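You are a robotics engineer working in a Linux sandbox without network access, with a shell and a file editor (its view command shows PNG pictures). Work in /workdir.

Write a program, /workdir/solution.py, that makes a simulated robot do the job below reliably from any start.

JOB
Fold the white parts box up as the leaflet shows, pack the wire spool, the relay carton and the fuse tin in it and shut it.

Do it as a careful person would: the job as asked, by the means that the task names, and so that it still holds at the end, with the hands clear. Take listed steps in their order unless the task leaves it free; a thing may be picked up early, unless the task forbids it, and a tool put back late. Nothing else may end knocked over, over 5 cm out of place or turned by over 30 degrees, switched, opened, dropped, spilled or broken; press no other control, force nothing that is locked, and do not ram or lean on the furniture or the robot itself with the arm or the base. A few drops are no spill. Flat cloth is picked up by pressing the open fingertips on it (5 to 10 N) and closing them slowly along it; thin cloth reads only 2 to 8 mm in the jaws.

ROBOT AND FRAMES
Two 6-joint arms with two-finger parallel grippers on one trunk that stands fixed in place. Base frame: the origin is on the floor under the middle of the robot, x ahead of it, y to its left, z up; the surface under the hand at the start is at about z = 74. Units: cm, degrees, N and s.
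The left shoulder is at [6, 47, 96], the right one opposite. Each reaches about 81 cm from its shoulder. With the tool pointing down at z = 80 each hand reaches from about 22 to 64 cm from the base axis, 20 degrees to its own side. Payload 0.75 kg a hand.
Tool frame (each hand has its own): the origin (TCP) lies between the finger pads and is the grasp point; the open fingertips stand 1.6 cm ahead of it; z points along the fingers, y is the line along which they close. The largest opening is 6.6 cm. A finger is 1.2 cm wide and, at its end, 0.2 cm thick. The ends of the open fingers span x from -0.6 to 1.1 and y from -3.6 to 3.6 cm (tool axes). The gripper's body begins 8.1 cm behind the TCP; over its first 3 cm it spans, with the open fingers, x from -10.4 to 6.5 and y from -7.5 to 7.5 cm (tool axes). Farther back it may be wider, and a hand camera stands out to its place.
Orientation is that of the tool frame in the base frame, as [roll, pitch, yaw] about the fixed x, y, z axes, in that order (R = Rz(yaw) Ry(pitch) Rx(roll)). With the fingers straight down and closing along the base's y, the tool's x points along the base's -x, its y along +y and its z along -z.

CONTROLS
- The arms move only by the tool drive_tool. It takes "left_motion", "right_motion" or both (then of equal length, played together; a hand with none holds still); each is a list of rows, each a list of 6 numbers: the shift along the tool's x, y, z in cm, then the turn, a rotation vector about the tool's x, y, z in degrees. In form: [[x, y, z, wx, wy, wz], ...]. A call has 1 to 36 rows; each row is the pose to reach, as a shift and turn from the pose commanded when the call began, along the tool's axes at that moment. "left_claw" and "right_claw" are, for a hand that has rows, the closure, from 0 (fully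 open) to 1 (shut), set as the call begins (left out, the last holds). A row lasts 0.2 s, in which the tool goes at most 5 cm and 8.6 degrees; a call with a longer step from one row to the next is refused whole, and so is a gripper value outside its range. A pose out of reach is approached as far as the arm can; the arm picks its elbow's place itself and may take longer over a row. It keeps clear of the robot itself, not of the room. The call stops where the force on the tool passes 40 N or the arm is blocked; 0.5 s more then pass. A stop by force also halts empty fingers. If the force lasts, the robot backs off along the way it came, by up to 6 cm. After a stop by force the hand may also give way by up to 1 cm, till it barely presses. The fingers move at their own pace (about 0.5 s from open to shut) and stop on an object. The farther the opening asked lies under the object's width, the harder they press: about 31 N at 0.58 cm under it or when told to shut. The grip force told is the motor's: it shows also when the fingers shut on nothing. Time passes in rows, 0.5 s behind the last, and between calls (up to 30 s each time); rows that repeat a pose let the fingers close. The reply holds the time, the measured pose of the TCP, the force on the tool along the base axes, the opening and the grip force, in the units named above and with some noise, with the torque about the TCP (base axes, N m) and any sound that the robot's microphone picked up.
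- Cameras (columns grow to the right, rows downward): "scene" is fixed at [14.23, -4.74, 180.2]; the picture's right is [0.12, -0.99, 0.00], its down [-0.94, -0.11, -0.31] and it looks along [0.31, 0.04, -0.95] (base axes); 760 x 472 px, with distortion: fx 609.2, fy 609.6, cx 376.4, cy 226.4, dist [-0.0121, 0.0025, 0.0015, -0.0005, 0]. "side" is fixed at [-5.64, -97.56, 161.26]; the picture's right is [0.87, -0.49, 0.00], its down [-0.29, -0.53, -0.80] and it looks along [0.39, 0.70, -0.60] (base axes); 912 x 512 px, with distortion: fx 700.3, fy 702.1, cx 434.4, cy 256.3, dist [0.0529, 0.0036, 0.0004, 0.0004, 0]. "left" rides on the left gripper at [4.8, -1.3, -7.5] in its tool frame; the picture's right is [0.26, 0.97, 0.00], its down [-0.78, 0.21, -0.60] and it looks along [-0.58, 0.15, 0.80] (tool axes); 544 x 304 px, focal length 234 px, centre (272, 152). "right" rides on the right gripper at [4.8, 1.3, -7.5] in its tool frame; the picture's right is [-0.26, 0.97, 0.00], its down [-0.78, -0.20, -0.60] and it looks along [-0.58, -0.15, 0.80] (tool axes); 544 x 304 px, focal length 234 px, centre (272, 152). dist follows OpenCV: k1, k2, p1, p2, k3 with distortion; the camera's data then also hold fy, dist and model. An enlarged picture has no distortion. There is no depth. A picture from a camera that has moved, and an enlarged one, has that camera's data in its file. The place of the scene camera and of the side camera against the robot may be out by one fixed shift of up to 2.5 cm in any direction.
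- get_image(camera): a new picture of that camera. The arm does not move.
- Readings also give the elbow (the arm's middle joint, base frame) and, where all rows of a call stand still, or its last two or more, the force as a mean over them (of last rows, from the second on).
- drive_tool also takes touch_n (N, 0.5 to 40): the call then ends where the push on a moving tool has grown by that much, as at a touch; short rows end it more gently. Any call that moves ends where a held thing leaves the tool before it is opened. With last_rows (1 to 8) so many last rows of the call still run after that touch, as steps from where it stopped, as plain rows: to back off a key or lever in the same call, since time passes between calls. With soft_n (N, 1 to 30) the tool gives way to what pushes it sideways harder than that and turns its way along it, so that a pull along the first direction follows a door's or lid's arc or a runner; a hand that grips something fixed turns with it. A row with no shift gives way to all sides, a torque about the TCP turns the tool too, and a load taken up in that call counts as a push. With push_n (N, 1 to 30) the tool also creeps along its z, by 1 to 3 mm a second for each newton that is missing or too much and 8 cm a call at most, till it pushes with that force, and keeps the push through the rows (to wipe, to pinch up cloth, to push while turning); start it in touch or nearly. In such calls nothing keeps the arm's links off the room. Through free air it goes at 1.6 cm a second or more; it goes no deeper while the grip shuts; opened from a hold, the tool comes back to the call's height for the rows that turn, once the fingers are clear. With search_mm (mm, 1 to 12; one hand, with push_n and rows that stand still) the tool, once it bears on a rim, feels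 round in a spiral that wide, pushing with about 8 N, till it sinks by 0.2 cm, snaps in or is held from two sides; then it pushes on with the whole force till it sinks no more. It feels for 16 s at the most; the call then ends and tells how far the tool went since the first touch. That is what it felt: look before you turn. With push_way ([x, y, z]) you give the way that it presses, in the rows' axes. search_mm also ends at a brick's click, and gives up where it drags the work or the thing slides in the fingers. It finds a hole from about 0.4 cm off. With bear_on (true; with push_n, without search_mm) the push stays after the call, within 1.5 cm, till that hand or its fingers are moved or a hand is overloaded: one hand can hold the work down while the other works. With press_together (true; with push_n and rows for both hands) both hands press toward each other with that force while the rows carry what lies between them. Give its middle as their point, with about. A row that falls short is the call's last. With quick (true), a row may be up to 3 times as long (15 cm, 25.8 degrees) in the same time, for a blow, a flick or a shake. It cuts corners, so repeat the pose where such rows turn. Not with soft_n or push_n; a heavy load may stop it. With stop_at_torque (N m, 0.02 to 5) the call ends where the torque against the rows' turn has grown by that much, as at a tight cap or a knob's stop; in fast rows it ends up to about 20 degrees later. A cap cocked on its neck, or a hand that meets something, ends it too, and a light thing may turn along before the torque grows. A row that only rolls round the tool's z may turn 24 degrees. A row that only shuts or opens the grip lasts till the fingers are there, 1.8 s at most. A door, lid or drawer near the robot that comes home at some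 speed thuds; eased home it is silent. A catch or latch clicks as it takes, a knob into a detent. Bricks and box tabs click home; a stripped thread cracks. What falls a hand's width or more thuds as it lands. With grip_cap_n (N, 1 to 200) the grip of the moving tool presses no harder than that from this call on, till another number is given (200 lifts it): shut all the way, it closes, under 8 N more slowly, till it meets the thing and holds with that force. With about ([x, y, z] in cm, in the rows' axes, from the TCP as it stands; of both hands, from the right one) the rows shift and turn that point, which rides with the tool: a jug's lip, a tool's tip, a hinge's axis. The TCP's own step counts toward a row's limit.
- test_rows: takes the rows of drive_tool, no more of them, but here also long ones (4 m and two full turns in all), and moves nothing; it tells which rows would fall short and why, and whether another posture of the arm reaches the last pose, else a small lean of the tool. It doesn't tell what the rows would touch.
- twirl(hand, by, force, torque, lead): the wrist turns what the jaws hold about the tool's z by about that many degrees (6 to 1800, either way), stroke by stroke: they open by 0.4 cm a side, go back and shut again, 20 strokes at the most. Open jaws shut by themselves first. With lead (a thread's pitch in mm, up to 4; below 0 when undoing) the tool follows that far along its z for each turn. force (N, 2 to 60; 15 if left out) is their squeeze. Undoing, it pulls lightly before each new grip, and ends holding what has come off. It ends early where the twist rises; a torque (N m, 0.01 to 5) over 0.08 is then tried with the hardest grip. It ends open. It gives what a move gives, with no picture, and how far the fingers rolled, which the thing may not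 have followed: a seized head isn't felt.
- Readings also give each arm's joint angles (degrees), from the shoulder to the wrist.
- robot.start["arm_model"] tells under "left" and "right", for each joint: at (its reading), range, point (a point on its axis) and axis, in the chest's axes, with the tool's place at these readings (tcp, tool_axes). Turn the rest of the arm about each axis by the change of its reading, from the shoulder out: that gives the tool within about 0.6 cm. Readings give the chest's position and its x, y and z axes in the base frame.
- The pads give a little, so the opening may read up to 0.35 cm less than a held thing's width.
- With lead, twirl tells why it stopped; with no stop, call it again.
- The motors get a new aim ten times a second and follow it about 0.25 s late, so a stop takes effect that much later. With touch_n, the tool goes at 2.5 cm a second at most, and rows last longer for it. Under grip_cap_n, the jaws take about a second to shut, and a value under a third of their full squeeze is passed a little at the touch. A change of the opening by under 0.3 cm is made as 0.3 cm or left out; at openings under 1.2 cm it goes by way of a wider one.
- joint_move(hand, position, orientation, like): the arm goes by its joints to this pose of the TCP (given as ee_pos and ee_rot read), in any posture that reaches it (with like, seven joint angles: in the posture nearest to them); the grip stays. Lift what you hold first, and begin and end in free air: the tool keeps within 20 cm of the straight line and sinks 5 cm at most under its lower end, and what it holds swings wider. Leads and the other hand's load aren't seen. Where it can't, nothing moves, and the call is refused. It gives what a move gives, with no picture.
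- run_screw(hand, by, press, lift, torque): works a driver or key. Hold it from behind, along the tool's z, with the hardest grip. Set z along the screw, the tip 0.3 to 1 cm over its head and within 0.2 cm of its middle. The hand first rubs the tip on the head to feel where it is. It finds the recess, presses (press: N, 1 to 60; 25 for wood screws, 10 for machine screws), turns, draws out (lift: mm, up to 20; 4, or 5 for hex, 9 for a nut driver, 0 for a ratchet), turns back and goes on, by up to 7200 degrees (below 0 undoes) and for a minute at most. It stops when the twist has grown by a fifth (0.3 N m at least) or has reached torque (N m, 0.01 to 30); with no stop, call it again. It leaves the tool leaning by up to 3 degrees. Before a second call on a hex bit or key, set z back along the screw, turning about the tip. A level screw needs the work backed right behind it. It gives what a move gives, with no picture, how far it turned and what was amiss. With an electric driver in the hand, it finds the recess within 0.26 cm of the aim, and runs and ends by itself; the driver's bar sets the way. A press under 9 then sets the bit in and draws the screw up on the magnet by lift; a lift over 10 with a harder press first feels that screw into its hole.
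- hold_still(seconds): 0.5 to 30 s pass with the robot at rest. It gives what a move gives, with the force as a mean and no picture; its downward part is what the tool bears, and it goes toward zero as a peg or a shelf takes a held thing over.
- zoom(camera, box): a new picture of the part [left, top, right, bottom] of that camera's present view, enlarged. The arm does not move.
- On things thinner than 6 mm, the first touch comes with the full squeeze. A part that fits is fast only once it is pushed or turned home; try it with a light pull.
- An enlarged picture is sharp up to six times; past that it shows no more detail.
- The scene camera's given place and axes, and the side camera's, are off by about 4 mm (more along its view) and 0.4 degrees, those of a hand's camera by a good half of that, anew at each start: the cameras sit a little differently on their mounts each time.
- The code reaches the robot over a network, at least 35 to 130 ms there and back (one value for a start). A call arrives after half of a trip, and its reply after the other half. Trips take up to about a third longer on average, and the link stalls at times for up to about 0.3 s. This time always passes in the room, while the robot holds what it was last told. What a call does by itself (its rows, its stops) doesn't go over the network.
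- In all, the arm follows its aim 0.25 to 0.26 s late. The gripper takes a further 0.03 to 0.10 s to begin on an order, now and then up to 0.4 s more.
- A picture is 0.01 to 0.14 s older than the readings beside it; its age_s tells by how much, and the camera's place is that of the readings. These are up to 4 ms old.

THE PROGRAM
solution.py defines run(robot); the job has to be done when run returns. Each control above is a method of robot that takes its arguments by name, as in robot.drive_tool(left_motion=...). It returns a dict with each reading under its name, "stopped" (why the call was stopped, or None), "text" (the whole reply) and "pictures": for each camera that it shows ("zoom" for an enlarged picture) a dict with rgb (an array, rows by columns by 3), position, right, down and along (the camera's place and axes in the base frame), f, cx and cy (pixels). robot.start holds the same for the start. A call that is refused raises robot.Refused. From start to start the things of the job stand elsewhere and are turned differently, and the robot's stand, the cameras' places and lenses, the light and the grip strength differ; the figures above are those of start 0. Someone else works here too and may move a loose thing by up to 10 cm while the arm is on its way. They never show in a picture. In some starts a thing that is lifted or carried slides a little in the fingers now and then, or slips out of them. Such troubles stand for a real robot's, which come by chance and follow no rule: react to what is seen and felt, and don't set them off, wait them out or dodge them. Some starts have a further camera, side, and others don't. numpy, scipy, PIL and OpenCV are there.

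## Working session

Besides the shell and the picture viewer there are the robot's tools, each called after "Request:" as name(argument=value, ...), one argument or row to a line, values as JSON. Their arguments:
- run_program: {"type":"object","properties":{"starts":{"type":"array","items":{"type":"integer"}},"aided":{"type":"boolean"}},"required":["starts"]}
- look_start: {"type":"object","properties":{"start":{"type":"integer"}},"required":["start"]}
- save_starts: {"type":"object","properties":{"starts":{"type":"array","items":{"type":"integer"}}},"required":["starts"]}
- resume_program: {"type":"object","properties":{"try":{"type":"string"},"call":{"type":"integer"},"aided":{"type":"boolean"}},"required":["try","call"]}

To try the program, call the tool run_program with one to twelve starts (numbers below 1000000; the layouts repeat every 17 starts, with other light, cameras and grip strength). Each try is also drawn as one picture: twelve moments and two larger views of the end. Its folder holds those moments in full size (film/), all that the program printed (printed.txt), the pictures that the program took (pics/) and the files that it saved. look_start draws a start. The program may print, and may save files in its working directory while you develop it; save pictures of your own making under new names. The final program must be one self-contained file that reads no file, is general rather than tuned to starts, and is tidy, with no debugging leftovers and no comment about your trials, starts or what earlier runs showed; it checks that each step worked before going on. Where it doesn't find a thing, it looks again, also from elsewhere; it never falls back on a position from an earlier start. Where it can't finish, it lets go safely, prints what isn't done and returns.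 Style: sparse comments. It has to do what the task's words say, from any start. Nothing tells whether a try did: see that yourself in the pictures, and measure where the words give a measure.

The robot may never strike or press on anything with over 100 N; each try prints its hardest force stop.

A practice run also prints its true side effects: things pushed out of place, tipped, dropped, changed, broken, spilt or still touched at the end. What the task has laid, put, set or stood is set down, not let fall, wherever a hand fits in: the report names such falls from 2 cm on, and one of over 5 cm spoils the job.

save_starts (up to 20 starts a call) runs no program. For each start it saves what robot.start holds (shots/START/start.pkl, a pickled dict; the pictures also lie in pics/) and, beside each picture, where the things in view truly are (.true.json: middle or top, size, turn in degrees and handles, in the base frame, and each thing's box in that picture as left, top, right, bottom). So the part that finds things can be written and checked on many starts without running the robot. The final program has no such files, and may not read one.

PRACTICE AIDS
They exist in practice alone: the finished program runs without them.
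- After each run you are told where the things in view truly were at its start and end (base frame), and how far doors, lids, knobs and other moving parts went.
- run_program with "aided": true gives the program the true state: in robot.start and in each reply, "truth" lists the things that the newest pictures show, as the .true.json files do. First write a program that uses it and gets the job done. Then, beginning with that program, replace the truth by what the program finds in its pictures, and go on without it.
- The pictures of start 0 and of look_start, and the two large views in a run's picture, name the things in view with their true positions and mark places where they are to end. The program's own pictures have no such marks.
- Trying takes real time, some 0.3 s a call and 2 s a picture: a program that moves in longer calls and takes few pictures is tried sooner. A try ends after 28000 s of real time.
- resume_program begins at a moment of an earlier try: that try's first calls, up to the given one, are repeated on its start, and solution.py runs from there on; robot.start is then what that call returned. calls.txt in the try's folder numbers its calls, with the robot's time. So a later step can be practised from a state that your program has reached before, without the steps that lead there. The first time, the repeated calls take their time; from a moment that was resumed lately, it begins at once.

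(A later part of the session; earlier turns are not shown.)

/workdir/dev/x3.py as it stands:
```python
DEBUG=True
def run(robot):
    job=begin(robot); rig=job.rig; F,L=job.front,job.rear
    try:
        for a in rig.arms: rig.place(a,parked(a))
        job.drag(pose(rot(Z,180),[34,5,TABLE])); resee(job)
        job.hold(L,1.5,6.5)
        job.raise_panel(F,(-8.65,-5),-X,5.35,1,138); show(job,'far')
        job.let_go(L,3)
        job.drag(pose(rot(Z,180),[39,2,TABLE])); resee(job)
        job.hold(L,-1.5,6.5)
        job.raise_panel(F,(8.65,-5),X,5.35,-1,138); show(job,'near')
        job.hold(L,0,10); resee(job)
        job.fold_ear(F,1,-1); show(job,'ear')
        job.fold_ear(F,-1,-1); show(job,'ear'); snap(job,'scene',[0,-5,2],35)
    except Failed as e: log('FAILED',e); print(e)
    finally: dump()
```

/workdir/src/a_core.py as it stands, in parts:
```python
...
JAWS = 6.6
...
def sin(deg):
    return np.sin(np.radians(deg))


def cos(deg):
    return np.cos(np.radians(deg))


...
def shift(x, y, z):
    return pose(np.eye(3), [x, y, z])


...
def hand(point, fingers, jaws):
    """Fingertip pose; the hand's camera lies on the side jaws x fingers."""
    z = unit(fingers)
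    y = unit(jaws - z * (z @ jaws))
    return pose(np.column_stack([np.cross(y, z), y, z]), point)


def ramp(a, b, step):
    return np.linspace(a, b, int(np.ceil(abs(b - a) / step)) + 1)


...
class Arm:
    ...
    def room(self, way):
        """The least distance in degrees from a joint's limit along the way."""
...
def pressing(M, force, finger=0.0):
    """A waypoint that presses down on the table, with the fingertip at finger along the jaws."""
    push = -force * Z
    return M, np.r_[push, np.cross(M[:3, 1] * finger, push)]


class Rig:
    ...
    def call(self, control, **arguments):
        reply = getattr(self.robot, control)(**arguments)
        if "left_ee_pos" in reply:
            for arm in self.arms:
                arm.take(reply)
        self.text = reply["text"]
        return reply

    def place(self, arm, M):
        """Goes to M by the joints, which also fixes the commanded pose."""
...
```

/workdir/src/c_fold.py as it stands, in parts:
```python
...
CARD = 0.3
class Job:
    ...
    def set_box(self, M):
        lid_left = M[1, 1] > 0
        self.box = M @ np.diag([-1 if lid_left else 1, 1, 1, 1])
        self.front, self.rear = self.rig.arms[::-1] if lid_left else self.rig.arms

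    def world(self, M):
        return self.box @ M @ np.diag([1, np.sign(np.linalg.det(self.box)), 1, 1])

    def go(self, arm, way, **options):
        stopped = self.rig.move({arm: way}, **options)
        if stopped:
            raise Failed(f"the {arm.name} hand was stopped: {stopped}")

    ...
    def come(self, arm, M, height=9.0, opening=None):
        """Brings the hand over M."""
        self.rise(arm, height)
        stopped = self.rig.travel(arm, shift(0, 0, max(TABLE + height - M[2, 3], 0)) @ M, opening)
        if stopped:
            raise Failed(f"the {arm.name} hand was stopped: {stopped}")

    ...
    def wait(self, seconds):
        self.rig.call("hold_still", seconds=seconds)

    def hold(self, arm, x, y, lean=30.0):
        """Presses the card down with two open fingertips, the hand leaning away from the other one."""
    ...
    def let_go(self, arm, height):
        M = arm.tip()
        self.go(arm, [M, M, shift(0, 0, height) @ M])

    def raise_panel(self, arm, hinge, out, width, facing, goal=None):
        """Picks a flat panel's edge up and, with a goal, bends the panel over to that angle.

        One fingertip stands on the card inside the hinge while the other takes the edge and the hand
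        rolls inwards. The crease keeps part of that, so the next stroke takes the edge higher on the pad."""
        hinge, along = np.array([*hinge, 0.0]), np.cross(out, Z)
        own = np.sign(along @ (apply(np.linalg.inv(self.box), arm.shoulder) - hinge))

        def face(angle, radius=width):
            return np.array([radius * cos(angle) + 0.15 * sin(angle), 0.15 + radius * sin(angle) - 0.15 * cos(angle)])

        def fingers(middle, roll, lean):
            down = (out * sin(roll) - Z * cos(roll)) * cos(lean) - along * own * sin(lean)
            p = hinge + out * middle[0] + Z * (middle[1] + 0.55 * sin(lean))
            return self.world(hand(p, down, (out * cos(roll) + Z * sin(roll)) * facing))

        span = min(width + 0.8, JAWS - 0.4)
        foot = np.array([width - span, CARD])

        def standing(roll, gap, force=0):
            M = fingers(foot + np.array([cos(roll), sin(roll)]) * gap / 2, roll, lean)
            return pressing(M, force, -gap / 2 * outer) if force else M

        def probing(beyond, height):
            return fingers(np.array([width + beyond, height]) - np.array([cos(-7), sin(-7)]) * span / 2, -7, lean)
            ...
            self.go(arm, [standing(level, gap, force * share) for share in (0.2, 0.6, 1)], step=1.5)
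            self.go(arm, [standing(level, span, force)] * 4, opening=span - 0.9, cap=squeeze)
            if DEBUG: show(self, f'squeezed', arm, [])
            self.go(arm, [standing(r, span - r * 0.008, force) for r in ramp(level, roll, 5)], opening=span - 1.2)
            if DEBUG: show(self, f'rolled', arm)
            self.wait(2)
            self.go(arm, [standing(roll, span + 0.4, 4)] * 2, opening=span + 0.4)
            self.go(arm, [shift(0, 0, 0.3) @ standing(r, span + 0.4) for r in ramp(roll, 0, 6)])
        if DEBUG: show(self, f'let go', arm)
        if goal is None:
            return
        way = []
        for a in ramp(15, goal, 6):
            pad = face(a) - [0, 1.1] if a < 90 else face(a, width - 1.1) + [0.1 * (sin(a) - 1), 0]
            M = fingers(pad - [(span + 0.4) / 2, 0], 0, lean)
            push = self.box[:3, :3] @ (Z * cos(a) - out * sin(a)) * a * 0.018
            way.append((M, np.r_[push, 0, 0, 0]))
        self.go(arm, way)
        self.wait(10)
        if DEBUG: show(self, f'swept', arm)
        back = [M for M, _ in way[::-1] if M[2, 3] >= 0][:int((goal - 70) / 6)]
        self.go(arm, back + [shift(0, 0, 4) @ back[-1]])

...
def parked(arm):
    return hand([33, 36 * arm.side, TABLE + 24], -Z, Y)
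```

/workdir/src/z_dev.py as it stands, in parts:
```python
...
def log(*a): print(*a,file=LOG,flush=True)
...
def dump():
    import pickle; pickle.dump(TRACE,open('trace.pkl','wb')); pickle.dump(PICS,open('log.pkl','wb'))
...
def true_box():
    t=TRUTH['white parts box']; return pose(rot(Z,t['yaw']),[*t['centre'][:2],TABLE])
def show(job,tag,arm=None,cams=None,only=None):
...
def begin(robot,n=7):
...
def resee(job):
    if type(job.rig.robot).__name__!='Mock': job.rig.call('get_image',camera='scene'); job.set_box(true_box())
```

View /workdir/v/m.png

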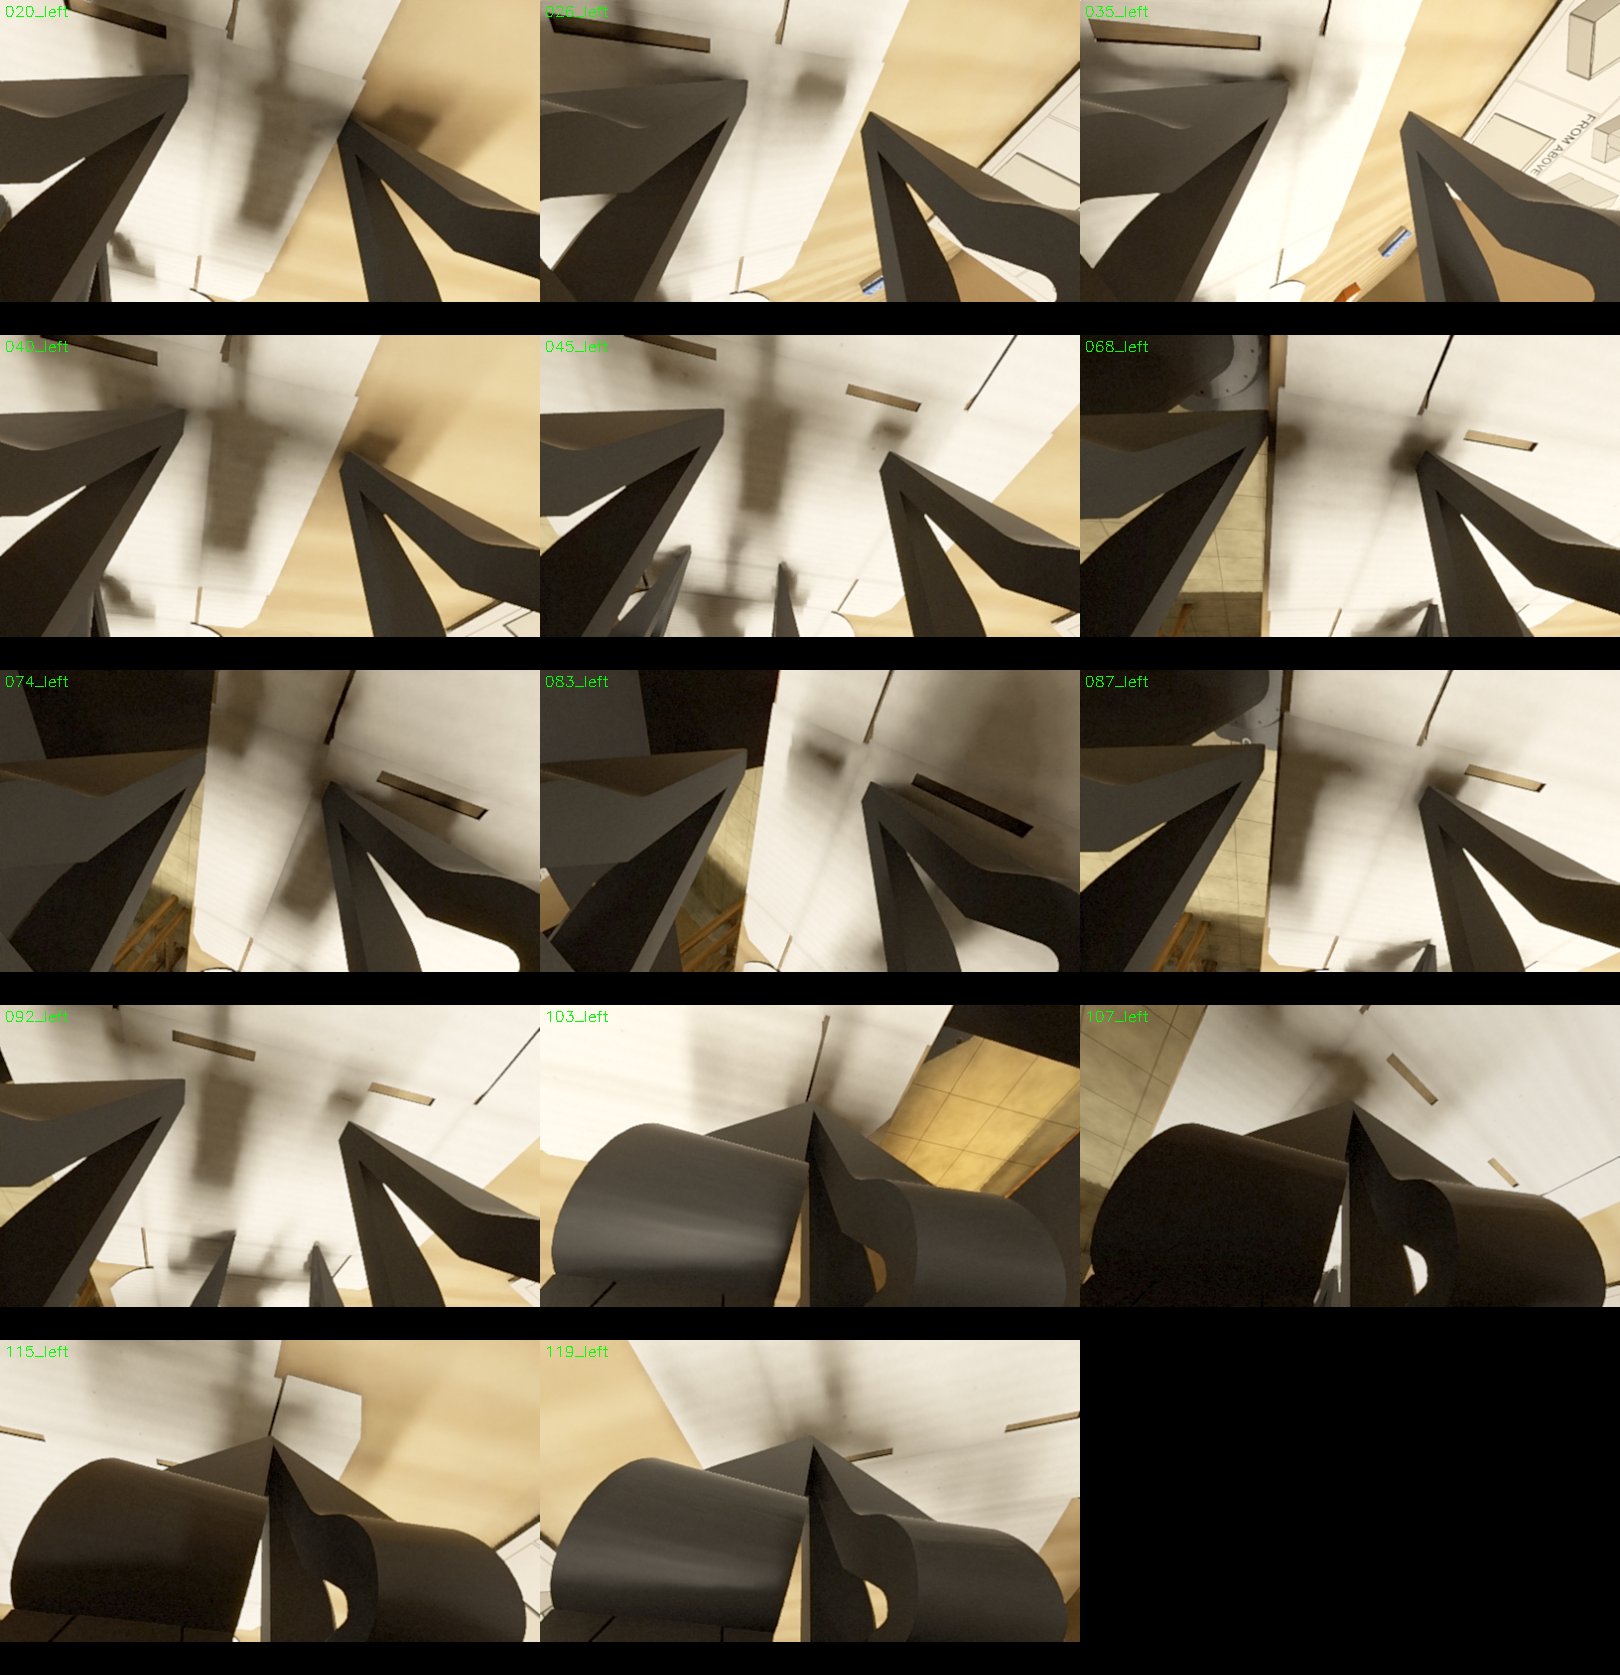

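```bash
cd /workdir && cat > dev/x4.py <<'E'
DEBUG=False
def run(robot):
    job=begin(robot); rig=job.rig; F,L=job.front,job.rear
    try:
        L.command=pickle_cmd(L) if False else L.command
        for a in rig.arms: rig.place(a,parked(a))
        resee(job); job.hold(L,1.5,6.5)
        out=-X; width=5.35; arm=F
        def trial(dx,droll,cap,force,rate,lean=0):
            hinge=np.array([-8.65,-5,0])+out*dx
            def standing(roll,gap,force=0):
                mid=np.array([-0.85,CARD])+np.array([cos(roll),sin(roll)])*gap/2; r=roll+droll
                M=job.world(hand(hinge+out*mid[0]+Z*mid[1],(out*sin(r)-Z*cos(r))*cos(lean)+Y*sin(lean),out*cos(r)+Z*sin(r)))
                return pressing(M,force,-gap/2*np.sign(M[:3,1]@job.box[:3,:3]@out)) if force else M
            job.come(arm,standing(-4,JAWS),1.5,JAWS)
            job.go(arm,[shift(0,0,.6)@standing(-4,JAWS)]+[standing(-4,JAWS,force*s) for s in (0,.5,1,1)],step=1.5)
            job.go(arm,[standing(r,6.2,force) for r in ramp(-4,1.5,rate)],opening=5.0,cap=cap); o1=arm.opening
            job.go(arm,[standing(r,6.2,force) for r in ramp(1.5,13,3)]); o2=arm.opening
            rig.call('get_image',camera=arm.name); t=TRUTH['white parts box']
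            log(f'dx {dx} droll {droll} cap {cap} force {force} rate {rate} lean {lean}: open {o1} {o2} angle',TRUTH['left side']['now'],t['centre'][:2],t['yaw'])
            job.go(arm,[standing(r,6.2,force) for r in ramp(13,0,4)])
            job.go(arm,[standing(0,6.6,3)]*2,opening=JAWS); job.let_go(arm,1.5); job.set_box(true_box())
        job.come(F,job.world(hand([-11,-5,3],-Z,out)),9,JAWS)
        for a in ((0,0,12,18,.35),(-.3,0,12,18,.35),(.3,0,12,18,.35),(-.6,0,12,18,.35),(.6,0,12,18,.35),(0,1.5,12,18,.35),(0,-1.5,12,18,.35),(0,0,12,18,1.5),(0,0,16,18,.35),(0,0,9,14,.35),(0,0,12,18,.35,12),(0,0,12,18,.35,24)): trial(*a)
    except Failed as e: log('FAILED',e); print(e)
    finally: dump()
E
dev/mk x4.py; head -12 runs/025_start7/calls.txt | cut -c1-100
```

```text
1 1.5 s joint_move
2 2.9 s joint_move
3 6.0 s drive_tool
4 8.3 s drive_tool
5 10.6 s drive_tool
6 15.3 s drive_tool
7 16.9 s drive_tool
8 17.0 s get_image
9 18.2 s drive_tool
10 23.5 s drive_tool
11 25.7 s drive_tool
12 26.9 s drive_tool
```

Request:
resume_program(
  try="025_start7",
  call=9,
  aided=true,
)

```text
start 7: the program ran to its end; ended at 180 s after 104 calls; force stops 0; side effects: parcel is still touched; picture: runs/026_start7/film.png
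truly, at the start (base frame, cm): white parts box middle [46.0, -1.4, 74.1], turned 172.0 degrees; wire spool middle [38.2, 43.4, 74.9], turned 162.0 degrees; white parts box inside top [45.9, -1.6, 74.3], turned 172.0 degrees; relay carton middle [58.8, -34.5, 74.9], turned 71.0 degrees; fuse tin middle [65.6, -20.0, 74.8], turned 46.0 degrees; white parts box right front ear middle [36.2, 10.3, 74.1], turned to -0.0 degrees (shut 90.0, open 0.0); white parts box right lid wing middle [32.9, -20.2, 74.1], turned to 0.0 degrees (shut 90.0, open 0.0); white parts box lid middle [43.1, -21.4, 74.1], turned to 0.0 degrees (shut 90.0, open 0.0); white parts box right side middle [34.8, 0.2, 74.1], turned to -0.0 degrees (shut 90.0, open 0.0); white parts box lid flap middle [41.8, -30.6, 74.1], turned to 0.0 degrees (shut 90.0, open 0.0); white parts box wall top middle [47.9, 11.7, 74.1], turned to -0.0 degrees (shut 90.0, open 0.0); white parts box front wall middle [47.4, 8.8, 74.1], turned to -0.0 degrees (shut 90.0, open 0.0); white parts box right back ear middle [33.3, -10.0, 74.1], turned to 0.0 degrees (shut 90.0, open 0.0); white parts box inner wall middle [48.3, 14.7, 74.1], turned to -0.0 degrees (shut 90.0, open 0.0); white parts box back wall middle [44.5, -11.7, 74.1], turned to -0.0 degrees (shut 90.0, open 0.0); white parts box left lid wing middle [53.2, -23.1, 74.1], turned to 0.0 degrees (shut 90.0, open 0.0)
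truly, at the end (base frame, cm): white parts box middle [33.5, 5.3, 74.1], turned -174.0 degrees; wire spool middle [38.2, 43.4, 74.9], turned 162.0 degrees; white parts box inside top [33.6, 5.1, 74.3], turned -174.0 degrees; relay carton middle [58.8, -34.5, 74.9], turned 71.0 degrees; fuse tin middle [65.6, -20.0, 74.8], turned 46.0 degrees; white parts box back wall middle [34.6, -5.0, 74.2], turned to 0.3 degrees (shut 90.0, open 0.0); white parts box left front ear middle [43.7, 16.6, 74.7], turned to 0.0 degrees (shut 90.0, open 0.0); white parts box left side middle [44.7, 6.4, 74.7], turned to 12.9 degrees (shut 90.0, open 0.0); white parts box right back ear middle [23.4, -6.1, 74.2], turned to 0.1 degrees (shut 90.0, open 0.0); white parts box right side middle [22.3, 4.1, 74.2], turned to 0.3 degrees (shut 90.0, open 0.0); white parts box lid middle [35.6, -14.8, 74.2], turned to -0.4 degrees (shut 90.0, open 0.0); white parts box front wall middle [32.5, 15.5, 74.2], turned to 0.6 degrees (shut 90.0, open 0.0); white parts box left back ear middle [45.8, -3.8, 74.7], turned to 0.0 degrees (shut 90.0, open 0.0); white parts box wall top middle [32.2, 18.5, 74.2], turned to 0.1 degrees (shut 90.0, open 0.0); white parts box right lid wing middle [25.5, -16.1, 74.2], turned to 0.1 degrees (shut 90.0, open 0.0); white parts box inner wall middle [31.9, 21.4, 74.2], turned to -0.0 degrees (shut 90.0, open 0.0)
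truly, parts that move: white parts box right front ear turns from 90 (shut) to 0 (open) degrees: -0 at the start, -0 to 0.1 on the way, 0.1 at the end; white parts box right lid wing turns from 90 (shut) to 0 (open) degrees: 0 at the start, 0 to 0.2 on the way, 0.1 at the end; white parts box lid turns from 90 (shut) to 0 (open) degrees: 0 at the start, -0.4 to 0 on the way, -0.4 at the end; white parts box right side turns from 90 (shut) to 0 (open) degrees: -0 at the start, -0 to 0.3 on the way, 0.3 at the end; white parts box lid flap turns from 90 (shut) to 0 (open) degrees: 0 at the start, 0 to 0.2 on the way, 0.2 at the end; white parts box wall top turns from 90 (shut) to 0 (open) degrees: -0 at the start, -0 to 0.3 on the way, 0.1 at the end; white parts box front wall turns from 90 (shut) to 0 (open) degrees: -0 at the start, -0 to 0.8 on the way, 0.6 at the end; white parts box right back ear turns from 90 (shut) to 0 (open) degrees: 0 at the start, 0 to 0.1 on the way, 0.1 at the end
```

```bash
cd /workdir && cat runs/026_start7/out.txt | cut -c1-200;  python3 dev/mont.py 26 4 400 0.6 left
```

```text
dx 0 droll 0 cap 12 force 18 rate 0.35 lean 0: open 5.81 5.19 angle 16.0 [34.8, 4.7] 179.0
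dx -0.3 droll 0 cap 12 force 18 rate 0.35 lean 0: open 5.23 5.19 angle 18.1 [34.6, 4.8] -179.0
dx 0.3 droll 0 cap 12 force 18 rate 0.35 lean 0: open 5.54 5.11 angle 20.6 [34.5, 4.8] -179.0
dx -0.6 droll 0 cap 12 force 18 rate 0.35 lean 0: open 5.5 5.19 angle 22.7 [34.2, 5.0] -178.0
dx 0.6 droll 0 cap 12 force 18 rate 0.35 lean 0: open 5.11 5.11 angle 21.7 [34.2, 5.0] -177.0
dx 0 droll 1.5 cap 12 force 18 rate 0.35 lean 0: open 6.24 5.11 angle 26.0 [34.0, 5.1] -177.0
dx 0 droll -1.5 cap 12 force 18 rate 0.35 lean 0: open 5.07 5.07 angle 23.1 [33.9, 5.1] -176.0
dx 0 droll 0 cap 12 force 18 rate 1.5 lean 0: open 5.38 5.07 angle 25.4 [33.7, 5.2] -175.0
dx 0 droll 0 cap 16 force 18 rate 0.35 lean 0: open 5.23 5.19 angle 27.1 [33.6, 5.2] -175.0
dx 0 droll 0 cap 9 force 14 rate 0.35 lean 0: open 5.15 5.11 angle 28.0 [33.6, 5.2] -174.0
dx 0 droll 0 cap 12 force 18 rate 0.35 lean 12: open 5.23 5.19 angle 28.5 [33.6, 5.2] -174.0
dx 0 droll 0 cap 12 force 18 rate 0.35 lean 24: open 5.19 5.15 angle 29.3 [33.5, 5.3] -174.0
```

View /workdir/v/m.png

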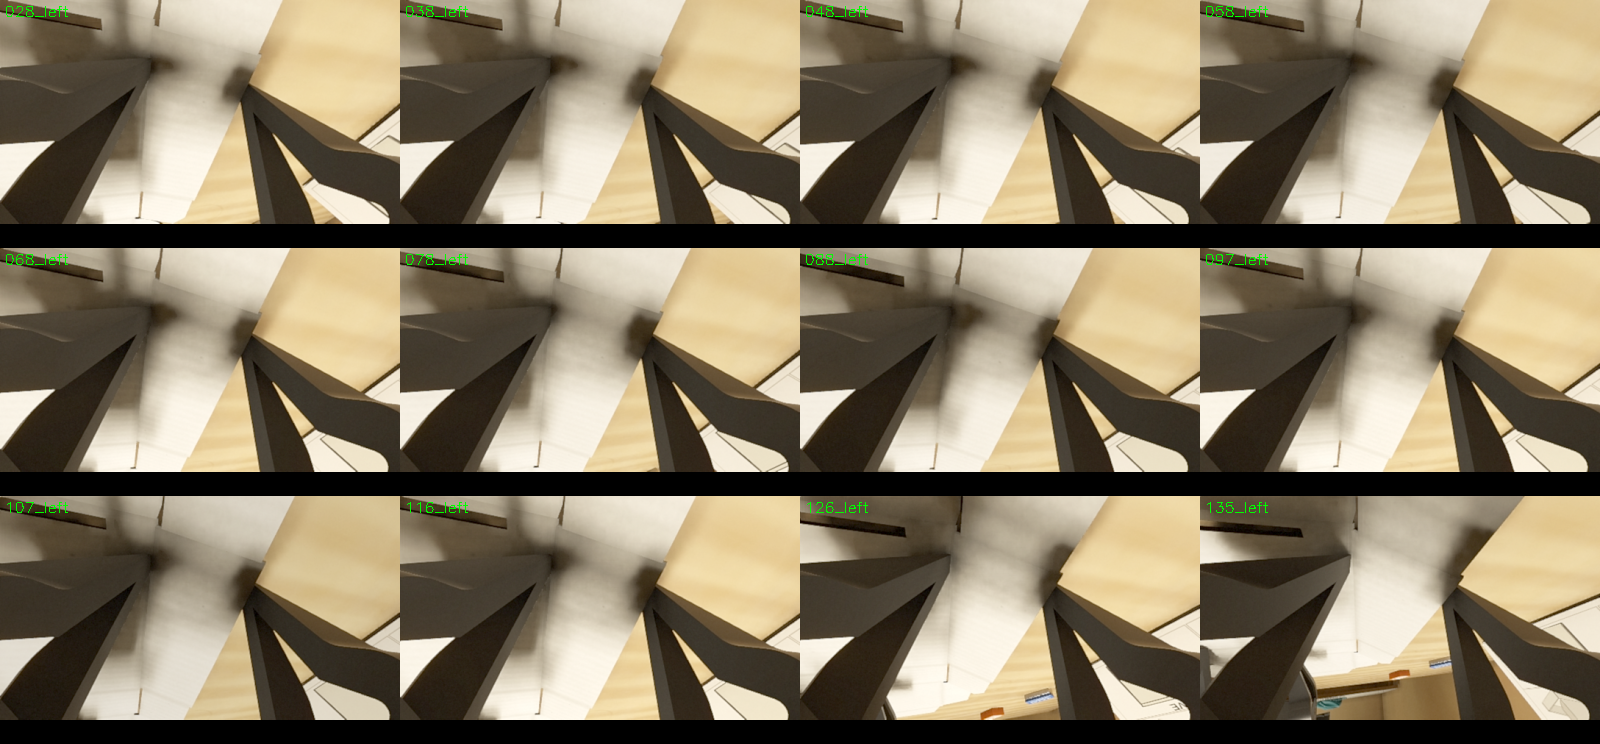

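```bash
cd /workdir && python3 - <<'E'
s=open('dev/x4.py').read()
s=s.replace("opening=5.0,cap=cap","opening=ask,cap=cap").replace("rate,lean=0","rate,lean=0,ask=5.3")
s=s.replace("ramp(1.5,13,3)","ramp(1.5,4,1)").replace("ramp(13,0,4)","ramp(4,-1,4)").replace("standing(0,6.6,3)","standing(-1,6.6,3)")
s=s.replace("lean {lean}:","lean {lean} ask {ask}:")
a=s.index("        for a in ((0,0,12"); b=s.index("    except Failed")
s=s[:a]+'''        for cap,force in ((8,18),(12,18)):
            for dx,dr in ((0,0),(-.3,0),(.3,0),(-.6,0),(.6,0),(0,1.5),(0,-1.5)): trial(dx,dr,cap,force,.3)
        for a in ((0,0,6,18,.3),(0,0,8,12,.3),(0,0,10,25,.3),(0,0,10,18,1.5),(0,0,10,18,.3,12),(0,0,10,18,.3,24)): trial(*a)
'''+s[b:]
open('dev/x4.py','w').write(s)
E
dev/mk x4.py
```

```text
(no output)
```

Request:
resume_program(
  try="025_start7",
  call=9,
  aided=true,
)

```text
start 7: the program ran to its end; ended at 278 s after 168 calls; force stops 0; side effects: parcel is still touched; picture: runs/027_start7/film.png
truly, at the start (base frame, cm): white parts box middle [46.0, -1.4, 74.1], turned 172.0 degrees; wire spool middle [38.2, 43.4, 74.9], turned 162.0 degrees; white parts box inside top [45.9, -1.6, 74.3], turned 172.0 degrees; relay carton middle [58.8, -34.5, 74.9], turned 71.0 degrees; fuse tin middle [65.6, -20.0, 74.8], turned 46.0 degrees; white parts box right front ear middle [36.2, 10.3, 74.1], turned to -0.0 degrees (shut 90.0, open 0.0); white parts box right lid wing middle [32.9, -20.2, 74.1], turned to 0.0 degrees (shut 90.0, open 0.0); white parts box lid middle [43.1, -21.4, 74.1], turned to 0.0 degrees (shut 90.0, open 0.0); white parts box right side middle [34.8, 0.2, 74.1], turned to -0.0 degrees (shut 90.0, open 0.0); white parts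 box lid flap middle [41.8, -30.6, 74.1], turned to 0.0 degrees (shut 90.0, open 0.0); white parts box wall top middle [47.9, 11.7, 74.1], turned to -0.0 degrees (shut 90.0, open 0.0); white parts box front wall middle [47.4, 8.8, 74.1], turned to -0.0 degrees (shut 90.0, open 0.0); white parts box right back ear middle [33.3, -10.0, 74.1], turned to 0.0 degrees (shut 90.0, open 0.0); white parts box inner wall middle [48.3, 14.7, 74.1], turned to -0.0 degrees (shut 90.0, open 0.0); white parts box back wall middle [44.5, -11.7, 74.1], turned to -0.0 degrees (shut 90.0, open 0.0); white parts box left lid wing middle [53.2, -23.1, 74.1], turned to 0.0 degrees (shut 90.0, open 0.0)
truly, at the end (base frame, cm): white parts box middle [34.4, 4.8, 74.1], turned -179.0 degrees; wire spool middle [38.2, 43.4, 74.9], turned 162.0 degrees; white parts box inside top [34.4, 4.6, 74.3], turned -179.0 degrees; relay carton middle [58.8, -34.5, 74.9], turned 71.0 degrees; fuse tin middle [65.6, -20.0, 74.8], turned 46.0 degrees; white parts box back wall middle [34.6, -5.5, 74.2], turned to 0.3 degrees (shut 90.0, open 0.0); white parts box left front ear middle [45.4, 15.3, 74.2], turned to 0.4 degrees (shut 90.0, open 0.0); white parts box left side middle [45.7, 5.0, 74.2], turned to 1.2 degrees (shut 90.0, open 0.0); white parts box right back ear middle [23.3, -5.7, 74.2], turned to 0.1 degrees (shut 90.0, open 0.0); white parts box right side middle [23.0, 4.6, 74.2], turned to 0.2 degrees (shut 90.0, open 0.0); white parts box lid middle [34.8, -15.3, 74.2], turned to -0.3 degrees (shut 90.0, open 0.0); white parts box front wall middle [34.1, 15.1, 74.2], turned to 0.3 degrees (shut 90.0, open 0.0); white parts box left back ear middle [45.9, -5.2, 74.2], turned to 0.3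 degrees (shut 90.0, open 0.0); white parts box wall top middle [34.1, 18.1, 74.2], turned to 0.2 degrees (shut 90.0, open 0.0); white parts box right lid wing middle [24.6, -15.9, 74.2], turned to 0.1 degrees (shut 90.0, open 0.0); white parts box inner wall middle [34.0, 21.0, 74.2], turned to 0.0 degrees (shut 90.0, open 0.0)
truly, parts that move: white parts box right front ear turns from 90 (shut) to 0 (open) degrees: -0 at the start, -0 to 0.1 on the way, 0.1 at the end; white parts box right lid wing turns from 90 (shut) to 0 (open) degrees: 0 at the start, 0 to 0.2 on the way, 0.1 at the end; white parts box lid turns from 90 (shut) to 0 (open) degrees: 0 at the start, -0.3 to 0 on the way, -0.3 at the end; white parts box right side turns from 90 (shut) to 0 (open) degrees: -0 at the start, -0 to 0.2 on the way, 0.2 at the end; white parts box lid flap turns from 90 (shut) to 0 (open) degrees: 0 at the start, 0 to 0.2 on the way, 0.2 at the end; white parts box wall top turns from 90 (shut) to 0 (open) degrees: -0 at the start, -0 to 0.3 on the way, 0.2 at the end; white parts box front wall turns from 90 (shut) to 0 (open) degrees: -0 at the start, -0 to 0.4 on the way, 0.3 at the end; white parts box right back ear turns from 90 (shut) to 0 (open) degrees: 0 at the start, 0 to 0.1 on the way, 0.1 at the end
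```

```bash
cd /workdir && cat $(ls -d runs/* | tail -1)/out.txt | cut -c1-200
```

```text
dx 0 droll 0 cap 8 force 18 rate 0.3 lean 0 ask 5.3: open 5.89 5.85 angle 8.4 [35.0, 4.6] 178.0
dx -0.3 droll 0 cap 8 force 18 rate 0.3 lean 0 ask 5.3: open 6.16 6.16 angle 10.0 [34.9, 4.6] 179.0
dx 0.3 droll 0 cap 8 force 18 rate 0.3 lean 0 ask 5.3: open 5.54 5.54 angle 8.4 [34.9, 4.6] 179.0
dx -0.6 droll 0 cap 8 force 18 rate 0.3 lean 0 ask 5.3: open 5.3 5.26 angle 0.1 [34.9, 4.6] 179.0
dx 0.6 droll 0 cap 8 force 18 rate 0.3 lean 0 ask 5.3: open 5.42 5.42 angle 0.1 [34.9, 4.6] 179.0
dx 0 droll 1.5 cap 8 force 18 rate 0.3 lean 0 ask 5.3: open 6.16 6.16 angle 8.8 [34.8, 4.6] 179.0
dx 0 droll -1.5 cap 8 force 18 rate 0.3 lean 0 ask 5.3: open 5.26 5.26 angle 1.3 [34.8, 4.6] 179.0
dx 0 droll 0 cap 12 force 18 rate 0.3 lean 0 ask 5.3: open 5.89 5.89 angle 9.6 [34.8, 4.6] 179.0
dx -0.3 droll 0 cap 12 force 18 rate 0.3 lean 0 ask 5.3: open 5.38 5.26 angle 0.9 [34.6, 4.7] 180.0
dx 0.3 droll 0 cap 12 force 18 rate 0.3 lean 0 ask 5.3: open 5.46 5.46 angle 7.3 [34.6, 4.7] -180.0
dx -0.6 droll 0 cap 12 force 18 rate 0.3 lean 0 ask 5.3: open 5.19 5.19 angle 0.1 [34.6, 4.7] -180.0
dx 0.6 droll 0 cap 12 force 18 rate 0.3 lean 0 ask 5.3: open 5.26 5.26 angle 0.1 [34.6, 4.7] -180.0
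dx 0 droll 1.5 cap 12 force 18 rate 0.3 lean 0 ask 5.3: open 6.04 6.04 angle 9.6 [34.6, 4.7] -180.0
dx 0 droll -1.5 cap 12 force 18 rate 0.3 lean 0 ask 5.3: open 5.26 5.26 angle 6.5 [34.5, 4.7] -180.0
dx 0 droll 0 cap 6 force 18 rate 0.3 lean 0 ask 5.3: open 5.5 5.5 angle 9.4 [34.5, 4.7] -179.0
dx 0 droll 0 cap 8 force 12 rate 0.3 lean 0 ask 5.3: open 5.54 5.54 angle 9.0 [34.4, 4.8] -179.0
dx 0 droll 0 cap 10 force 25 rate 0.3 lean 0 ask 5.3: open 5.97 5.97 angle 9.3 [34.4, 4.8] -179.0
dx 0 droll 0 cap 10 force 18 rate 1.5 lean 0 ask 5.3: open 5.54 5.5 angle 8.5 [34.4, 4.8] -179.0
dx 0 droll 0 cap 10 force 18 rate 0.3 lean 12 ask 5.3: open 5.97 5.93 angle 8.9 [34.4, 4.8] -179.0
dx 0 droll 0 cap 10 force 18 rate 0.3 lean 24 ask 5.3: open 6.08 6.04 angle 9.8 [34.4, 4.8] -179.0
```

```bash
cd /workdir && python3 - <<'E'
s=open('src/c_fold.py').read()
a=s.index("        span = min(width + 0.8")
b=s.index("        if DEBUG: show(self, f'let go', arm)")
new='''        gap = min(width + 1.3, JAWS)
        span = gap - 0.45
        foot = np.array([width - span, CARD])

        def standing(roll, gap, force=0):
            M = fingers(foot + np.array([cos(roll), sin(roll)]) * gap / 2, roll, lean)
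            return pressing(M, force, -gap / 2 * np.sign(M[:3, 1] @ self.box[:3, :3] @ out)) if force else M

        for lean in range(least_lean, 32, 2):
            if arm.room([shift(0, 0, z) @ standing(-3, gap) for z in (9, -0.5)] + [standing(44, 6)]) > 3:
                break
        self.come(arm, standing(-2.8, gap), 9, gap)
        for level, roll, force in ((-2.8, 24, 20), (0, 40, 16)):
            self.go(arm, [shift(0, 0, 0.6) @ standing(level, gap)] + [standing(level, gap, force * share) for share in (0, 0.5, 1, 1)], step=1.5)
            self.go(arm, [standing(r, span, force) for r in ramp(level, level + 4.5, 0.3 if level else 0.8)], opening=width - (0.05 if level else 0.35), cap=9)
            if DEBUG: show(self, f'squeezed lean {lean}', arm, [])
            self.go(arm, [standing(r, span - 0.2 - r * 0.008, force) for r in ramp(level + 5, roll, 4)], opening=width - 0.4)
            if DEBUG: show(self, f'rolled', arm)
            self.wait(2)
            self.go(arm, [standing(roll, gap, 4)] * 2, opening=gap)
            self.go(arm, [shift(0, 0, 0.3) @ standing(r, gap) for r in ramp(roll, 0, 6)])
'''
s=s[:a]+new+s[b:]
s=s.replace("pad - [(span + 0.4) / 2, 0]","pad - [gap / 2, 0]").replace("facing, goal=None):","facing, goal=None, least_lean=0):")
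open('src/c_fold.py','w').write(s)
E
sed -i 's/5.35,1,138)/5.35,1,138,4)/; s/5.35,-1,138)/5.35,-1,138,4)/' dev/x3.py; dev/mk x3.py 7
```

```text
calls 90 time 171 {}
```

Request:
run_program(
  starts=[7],
  aided=true,
)

```text
start 7: the program ran to its end; ended at 221 s after 93 calls; force stops 0; side effects: parcel back is still touched; picture: runs/028_start7/film.png
truly, at the start (base frame, cm): white parts box middle [46.0, -1.4, 74.1], turned 172.0 degrees; wire spool middle [38.2, 43.4, 74.9], turned 162.0 degrees; white parts box inside top [45.9, -1.6, 74.3], turned 172.0 degrees; relay carton middle [58.8, -34.5, 74.9], turned 71.0 degrees; fuse tin middle [65.6, -20.0, 74.8], turned 46.0 degrees; white parts box right front ear middle [36.2, 10.3, 74.1], turned to -0.0 degrees (shut 90.0, open 0.0); white parts box right lid wing middle [32.9, -20.2, 74.1], turned to 0.0 degrees (shut 90.0, open 0.0); white parts box lid middle [43.1, -21.4, 74.1], turned to 0.0 degrees (shut 90.0, open 0.0); white parts box right side middle [34.8, 0.2, 74.1], turned to -0.0 degrees (shut 90.0, open 0.0); white parts box lid flap middle [41.8, -30.6, 74.1], turned to 0.0 degrees (shut 90.0, open 0.0); white parts box wall top middle [47.9, 11.7, 74.1], turned to -0.0 degrees (shut 90.0, open 0.0); white parts box front wall middle [47.4, 8.8, 74.1], turned to -0.0 degrees (shut 90.0, open 0.0); white parts box right back ear middle [33.3, -10.0, 74.1], turned to 0.0 degrees (shut 90.0, open 0.0); white parts box inner wall middle [48.3, 14.7, 74.1], turned to -0.0 degrees (shut 90.0, open 0.0); white parts box back wall middle [44.5, -11.7, 74.1], turned to -0.0 degrees (shut 90.0, open 0.0); white parts box left lid wing middle [53.2, -23.1, 74.1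], turned to 0.0 degrees (shut 90.0, open 0.0)
truly, at the end (base frame, cm): white parts box middle [39.0, 2.0, 74.1], turned 180.0 degrees; wire spool middle [38.2, 43.4, 74.9], turned 162.0 degrees; white parts box inside top [39.0, 1.8, 74.3], turned 180.0 degrees; relay carton middle [58.8, -34.5, 74.9], turned 71.0 degrees; fuse tin middle [65.6, -20.0, 74.8], turned 46.0 degrees; white parts box back wall middle [38.9, -8.3, 74.1], turned to 0.0 degrees (shut 90.0, open 0.0); white parts box lid middle [38.9, -18.1, 74.2], turned to 0.1 degrees (shut 90.0, open 0.0); white parts box left back ear middle [50.2, -8.3, 74.2], turned to 0.1 degrees (shut 90.0, open 0.0); white parts box front wall middle [39.0, 12.3, 74.2], turned to 0.0 degrees (shut 90.0, open 0.0); white parts box right back ear middle [27.6, -8.2, 74.2], turned to 0.1 degrees (shut 90.0, open 0.0); white parts box left front ear middle [50.3, 12.2, 74.2], turned to 0.0 degrees (shut 90.0, open 0.0); white parts box wall top middle [39.0, 15.3, 74.2], turned to 0.4 degrees (shut 90.0, open 0.0); white parts box left lid wing middle [49.1, -18.5, 74.2], turned to 0.2 degrees (shut 90.0, open 0.0); white parts box left side middle [50.3, 2.0, 74.2], turned to 0.1 degrees (shut 90.0, open 0.0); white parts box inner wall middle [39.0, 18.2, 74.2], turned to 0.0 degrees (shut 90.0, open 0.0); white parts box right lid wing middle [28.7, -18.4, 74.2], turned to 0.2 degrees (shut 90.0, open 0.0)
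truly, parts that move: white parts box right front ear turns from 90 (shut) to 0 (open) degrees: -0 at the start, -0 to 0.1 on the way, 0.1 at the end; white parts box right lid wing turns from 90 (shut) to 0 (open) degrees: 0 at the start, 0 to 0.2 on the way, 0.2 at the end; white parts box lid turns from 90 (shut) to 0 (open) degrees: 0 at the start, -0.2 to 0.1 on the way, 0.1 at the end; white parts box right side turns from 90 (shut) to 0 (open) degrees: -0 at the start, -0 to 4.3 on the way, 1.3 at the end; white parts box lid flap turns from 90 (shut) to 0 (open) degrees: 0 at the start, 0 to 0.1 on the way, 0.1 at the end; white parts box wall top turns from 90 (shut) to 0 (open) degrees: -0 at the start, -0 to 0.5 on the way, 0.4 at the end; white parts box front wall turns from 90 (shut) to 0 (open) degrees: -0 at the start, -0 to 0.1 on the way, 0 at the end; white parts box right back ear turns from 90 (shut) to 0 (open) degrees: 0 at the start, 0 to 0.1 on the way, 0.1 at the end
```

```bash
cd /workdir && cat $(ls -d runs/* | tail -1)/out.txt | cut -c1-200
```

```text
15 squeezed lean 4: 34.9,4.6,178.0 Ls=6 | [-10.9  -5.    0.3] err [ 0.05 -0.03 -0.09] r [-0.  0. -1.] F [-4.  4. 12.] op 6.24
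17 rolled: 34.9,4.6,178.0  | [-10.   -5.1   1.3] err [ 0.49 -0.06 -0.26] r [-0. -1.  1.] F [-1.  3. 12.] op 4.91
22 squeezed lean 4: 34.9,4.6,178.0  | [-10.4  -4.9   0.4] err [ 0.56  0.08 -0.18] r [-1. -0. -1.] F [ 0.  2. 11.] op 4.99
24 rolled: 34.9,4.6,178.0  | [-9.6 -5.   1.9] err [ 0.36  0.04 -0.26] r [ 1. -1.  1.] F [-4.  4.  7.] op 4.88
28 let go: 34.9,4.6,178.0  | [-11.1  -5.    0.7] err [0.09 0.   0.02] r [ 0.  0. -0.] F [ 3. -3.  1.] op 6.55
31 swept: 34.9,4.6,178.0  | [-1.8 -4.9  2.9] err [ 0.5   0.06 -0.22] r [-0. -1. -0.] F [-2.  1. -0.] op 6.55
33 far: 34.9,4.6,178.0 
48 squeezed lean 4: 39.0,2.1,180.0 Rs=4 | [10.9 -5.   0.4] err [-0.02 -0.01 -0.  ] r [-0. -0.  0.] F [ 1. -2. 19.] op 5.66
50 rolled: 39.0,2.1,180.0 Rs=1 | [10.3 -5.1  1.3] err [-0.17 -0.09 -0.22] r [-0.  1. -1.] F [ 2. -1. 19.] op 4.88
55 squeezed lean 4: 39.0,2.1,180.0 Rs=1 | [10.4 -5.1  0.5] err [-0.51 -0.09 -0.07] r [-0.  0.  0.] F [-1. -2. 16.] op 4.99
57 rolled: 39.0,2.1,180.0 Rs=1 | [ 9.7 -5.1  1.8] err [-0.28 -0.14 -0.32] r [-1.  2. -1.] F [ 2. -2. 18.] op 4.8
61 let go: 39.0,2.0,180.0 Rs=1 | [11.2 -4.9  0.7] err [0.01 0.08 0.03] r [ 0. -0. -0.] F [-2.  4. -2.] op 6.59
64 swept: 39.0,2.0,180.0 Rs=1 | [ 1.8 -5.2  3. ] err [-0.46 -0.17 -0.1 ] r [-0.  1. -0.] F [ 1. -1.  1.] op 6.59
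66 near: 39.0,2.0,180.0 Rs=1
75 ear taken: 39.0,2.0,180.0 Rs=1 | [  8.6 -10.7   3.7] err [-0.07  0.05  0.07] r [-0.  0. -0.] F [ 2. -1.  1.] op 0.0
78 ear bent: 39.0,2.0,180.0 Rs=1 | [ 6.9 -4.3  3.6] err [-0.21 -0.01  0.05] r [-0. -0.  0.] F [ 1. -1. -0.] op 0.0
81 ear: 39.0,2.0,180.0 Rs=1
86 ear taken: 39.0,2.0,180.0 Rs?=1 | [ -8.7 -10.8   3.5] err [-0.07 -0.13 -0.14] r [0. 0. 0.] F [-5.  4. -2.] op 0.08
89 ear bent: 39.0,2.0,180.0 Rs?=1 | [-7.2 -4.3  3.5] err [-0.11  0.02 -0.14] r [-0. -0.  0.] F [ 3. -2.  1.] op 0.08
92 ear: 39.0,2.0,180.0 Rs?=1
```

```bash
cd /workdir && python3 - <<'E'
s=open('src/c_fold.py').read()
s=s.replace("opening=width - (0.05 if level else 0.35), cap=9)","opening=width - 0.35, cap=9)").replace(", roll, 4)], opening=width - 0.4)",", roll, 4)])")
open('src/c_fold.py','w').write(s)
E
dev/mk x3.py 7
```

```text
calls 90 time 171 {}
```

Request:
run_program(
  starts=[7],
  aided=true,
)

```text
start 7: the program ran to its end; ended at 221 s after 93 calls; force stops 0; side effects: parcel back is still touched; picture: runs/029_start7/film.png
truly, at the start (base frame, cm): white parts box middle [46.0, -1.4, 74.1], turned 172.0 degrees; wire spool middle [38.2, 43.4, 74.9], turned 162.0 degrees; white parts box inside top [45.9, -1.6, 74.3], turned 172.0 degrees; relay carton middle [58.8, -34.5, 74.9], turned 71.0 degrees; fuse tin middle [65.6, -20.0, 74.8], turned 46.0 degrees; white parts box right front ear middle [36.2, 10.3, 74.1], turned to -0.0 degrees (shut 90.0, open 0.0); white parts box right lid wing middle [32.9, -20.2, 74.1], turned to 0.0 degrees (shut 90.0, open 0.0); white parts box lid middle [43.1, -21.4, 74.1], turned to 0.0 degrees (shut 90.0, open 0.0); white parts box right side middle [34.8, 0.2, 74.1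], turned to -0.0 degrees (shut 90.0, open 0.0); white parts box lid flap middle [41.8, -30.6, 74.1], turned to 0.0 degrees (shut 90.0, open 0.0); white parts box wall top middle [47.9, 11.7, 74.1], turned to -0.0 degrees (shut 90.0, open 0.0); white parts box front wall middle [47.4, 8.8, 74.1], turned to -0.0 degrees (shut 90.0, open 0.0); white parts box right back ear middle [33.3, -10.0, 74.1], turned to 0.0 degrees (shut 90.0, open 0.0); white parts box inner wall middle [48.3, 14.7, 74.1], turned to -0.0 degrees (shut 90.0, open 0.0); white parts box back wall middle [44.5, -11.7, 74.1], turned to -0.0 degrees (shut 90.0, open 0.0); white parts box left lid wing middle [53.2, -23.1, 74.1], turned to 0.0 degrees (shut 90.0, open 0.0)
truly, at the end (base frame, cm): white parts box middle [39.0, 1.9, 74.1], turned 180.0 degrees; wire spool middle [38.2, 43.4, 74.9], turned 162.0 degrees; white parts box inside top [39.0, 1.7, 74.3], turned 180.0 degrees; relay carton middle [58.8, -34.5, 74.9], turned 71.0 degrees; fuse tin middle [65.6, -20.0, 74.8], turned 46.0 degrees; white parts box back wall middle [39.0, -8.5, 74.1], turned to 0.0 degrees (shut 90.0, open 0.0); white parts box lid middle [38.9, -18.3, 74.2], turned to 0.1 degrees (shut 90.0, open 0.0); white parts box left back ear middle [50.3, -8.4, 74.2], turned to 0.0 degrees (shut 90.0, open 0.0); white parts box right back ear middle [27.7, -8.4, 74.2], turned to 0.1 degrees (shut 90.0, open 0.0); white parts box front wall middle [39.0, 12.2, 74.2], turned to -0.0 degrees (shut 90.0, open 0.0); white parts box left front ear middle [50.3, 12.1, 74.2], turned to 0.0 degrees (shut 90.0, open 0.0); white parts box wall top middle [39.0, 15.2, 74.2], turned to 0.5 degrees (shut 90.0, open 0.0); white parts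 box left lid wing middle [49.2, -18.6, 74.2], turned to 0.3 degrees (shut 90.0, open 0.0); white parts box left side middle [50.3, 1.8, 74.2], turned to 1.3 degrees (shut 90.0, open 0.0); white parts box right lid wing middle [28.7, -18.6, 74.2], turned to 0.2 degrees (shut 90.0, open 0.0); white parts box inner wall middle [39.0, 18.1, 74.2], turned to -0.0 degrees (shut 90.0, open 0.0)
truly, parts that move: white parts box right front ear turns from 90 (shut) to 0 (open) degrees: -0 at the start, -0 to 0.1 on the way, 0.1 at the end; white parts box right lid wing turns from 90 (shut) to 0 (open) degrees: 0 at the start, 0 to 0.2 on the way, 0.2 at the end; white parts box lid turns from 90 (shut) to 0 (open) degrees: 0 at the start, -0.2 to 0.2 on the way, 0.1 at the end; white parts box right side turns from 90 (shut) to 0 (open) degrees: -0 at the start, -0 to 3.9 on the way, 0.1 at the end; white parts box lid flap turns from 90 (shut) to 0 (open) degrees: 0 at the start, 0 to 0.2 on the way, 0.2 at the end; white parts box wall top turns from 90 (shut) to 0 (open) degrees: -0 at the start, -0 to 0.5 on the way, 0.5 at the end; white parts box front wall turns from 90 (shut) to 0 (open) degrees: -0 at the start, -0 to 0.1 on the way, -0 at the end; white parts box right back ear turns from 90 (shut) to 0 (open) degrees: 0 at the start, 0 to 0.1 on the way, 0.1 at the end
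```

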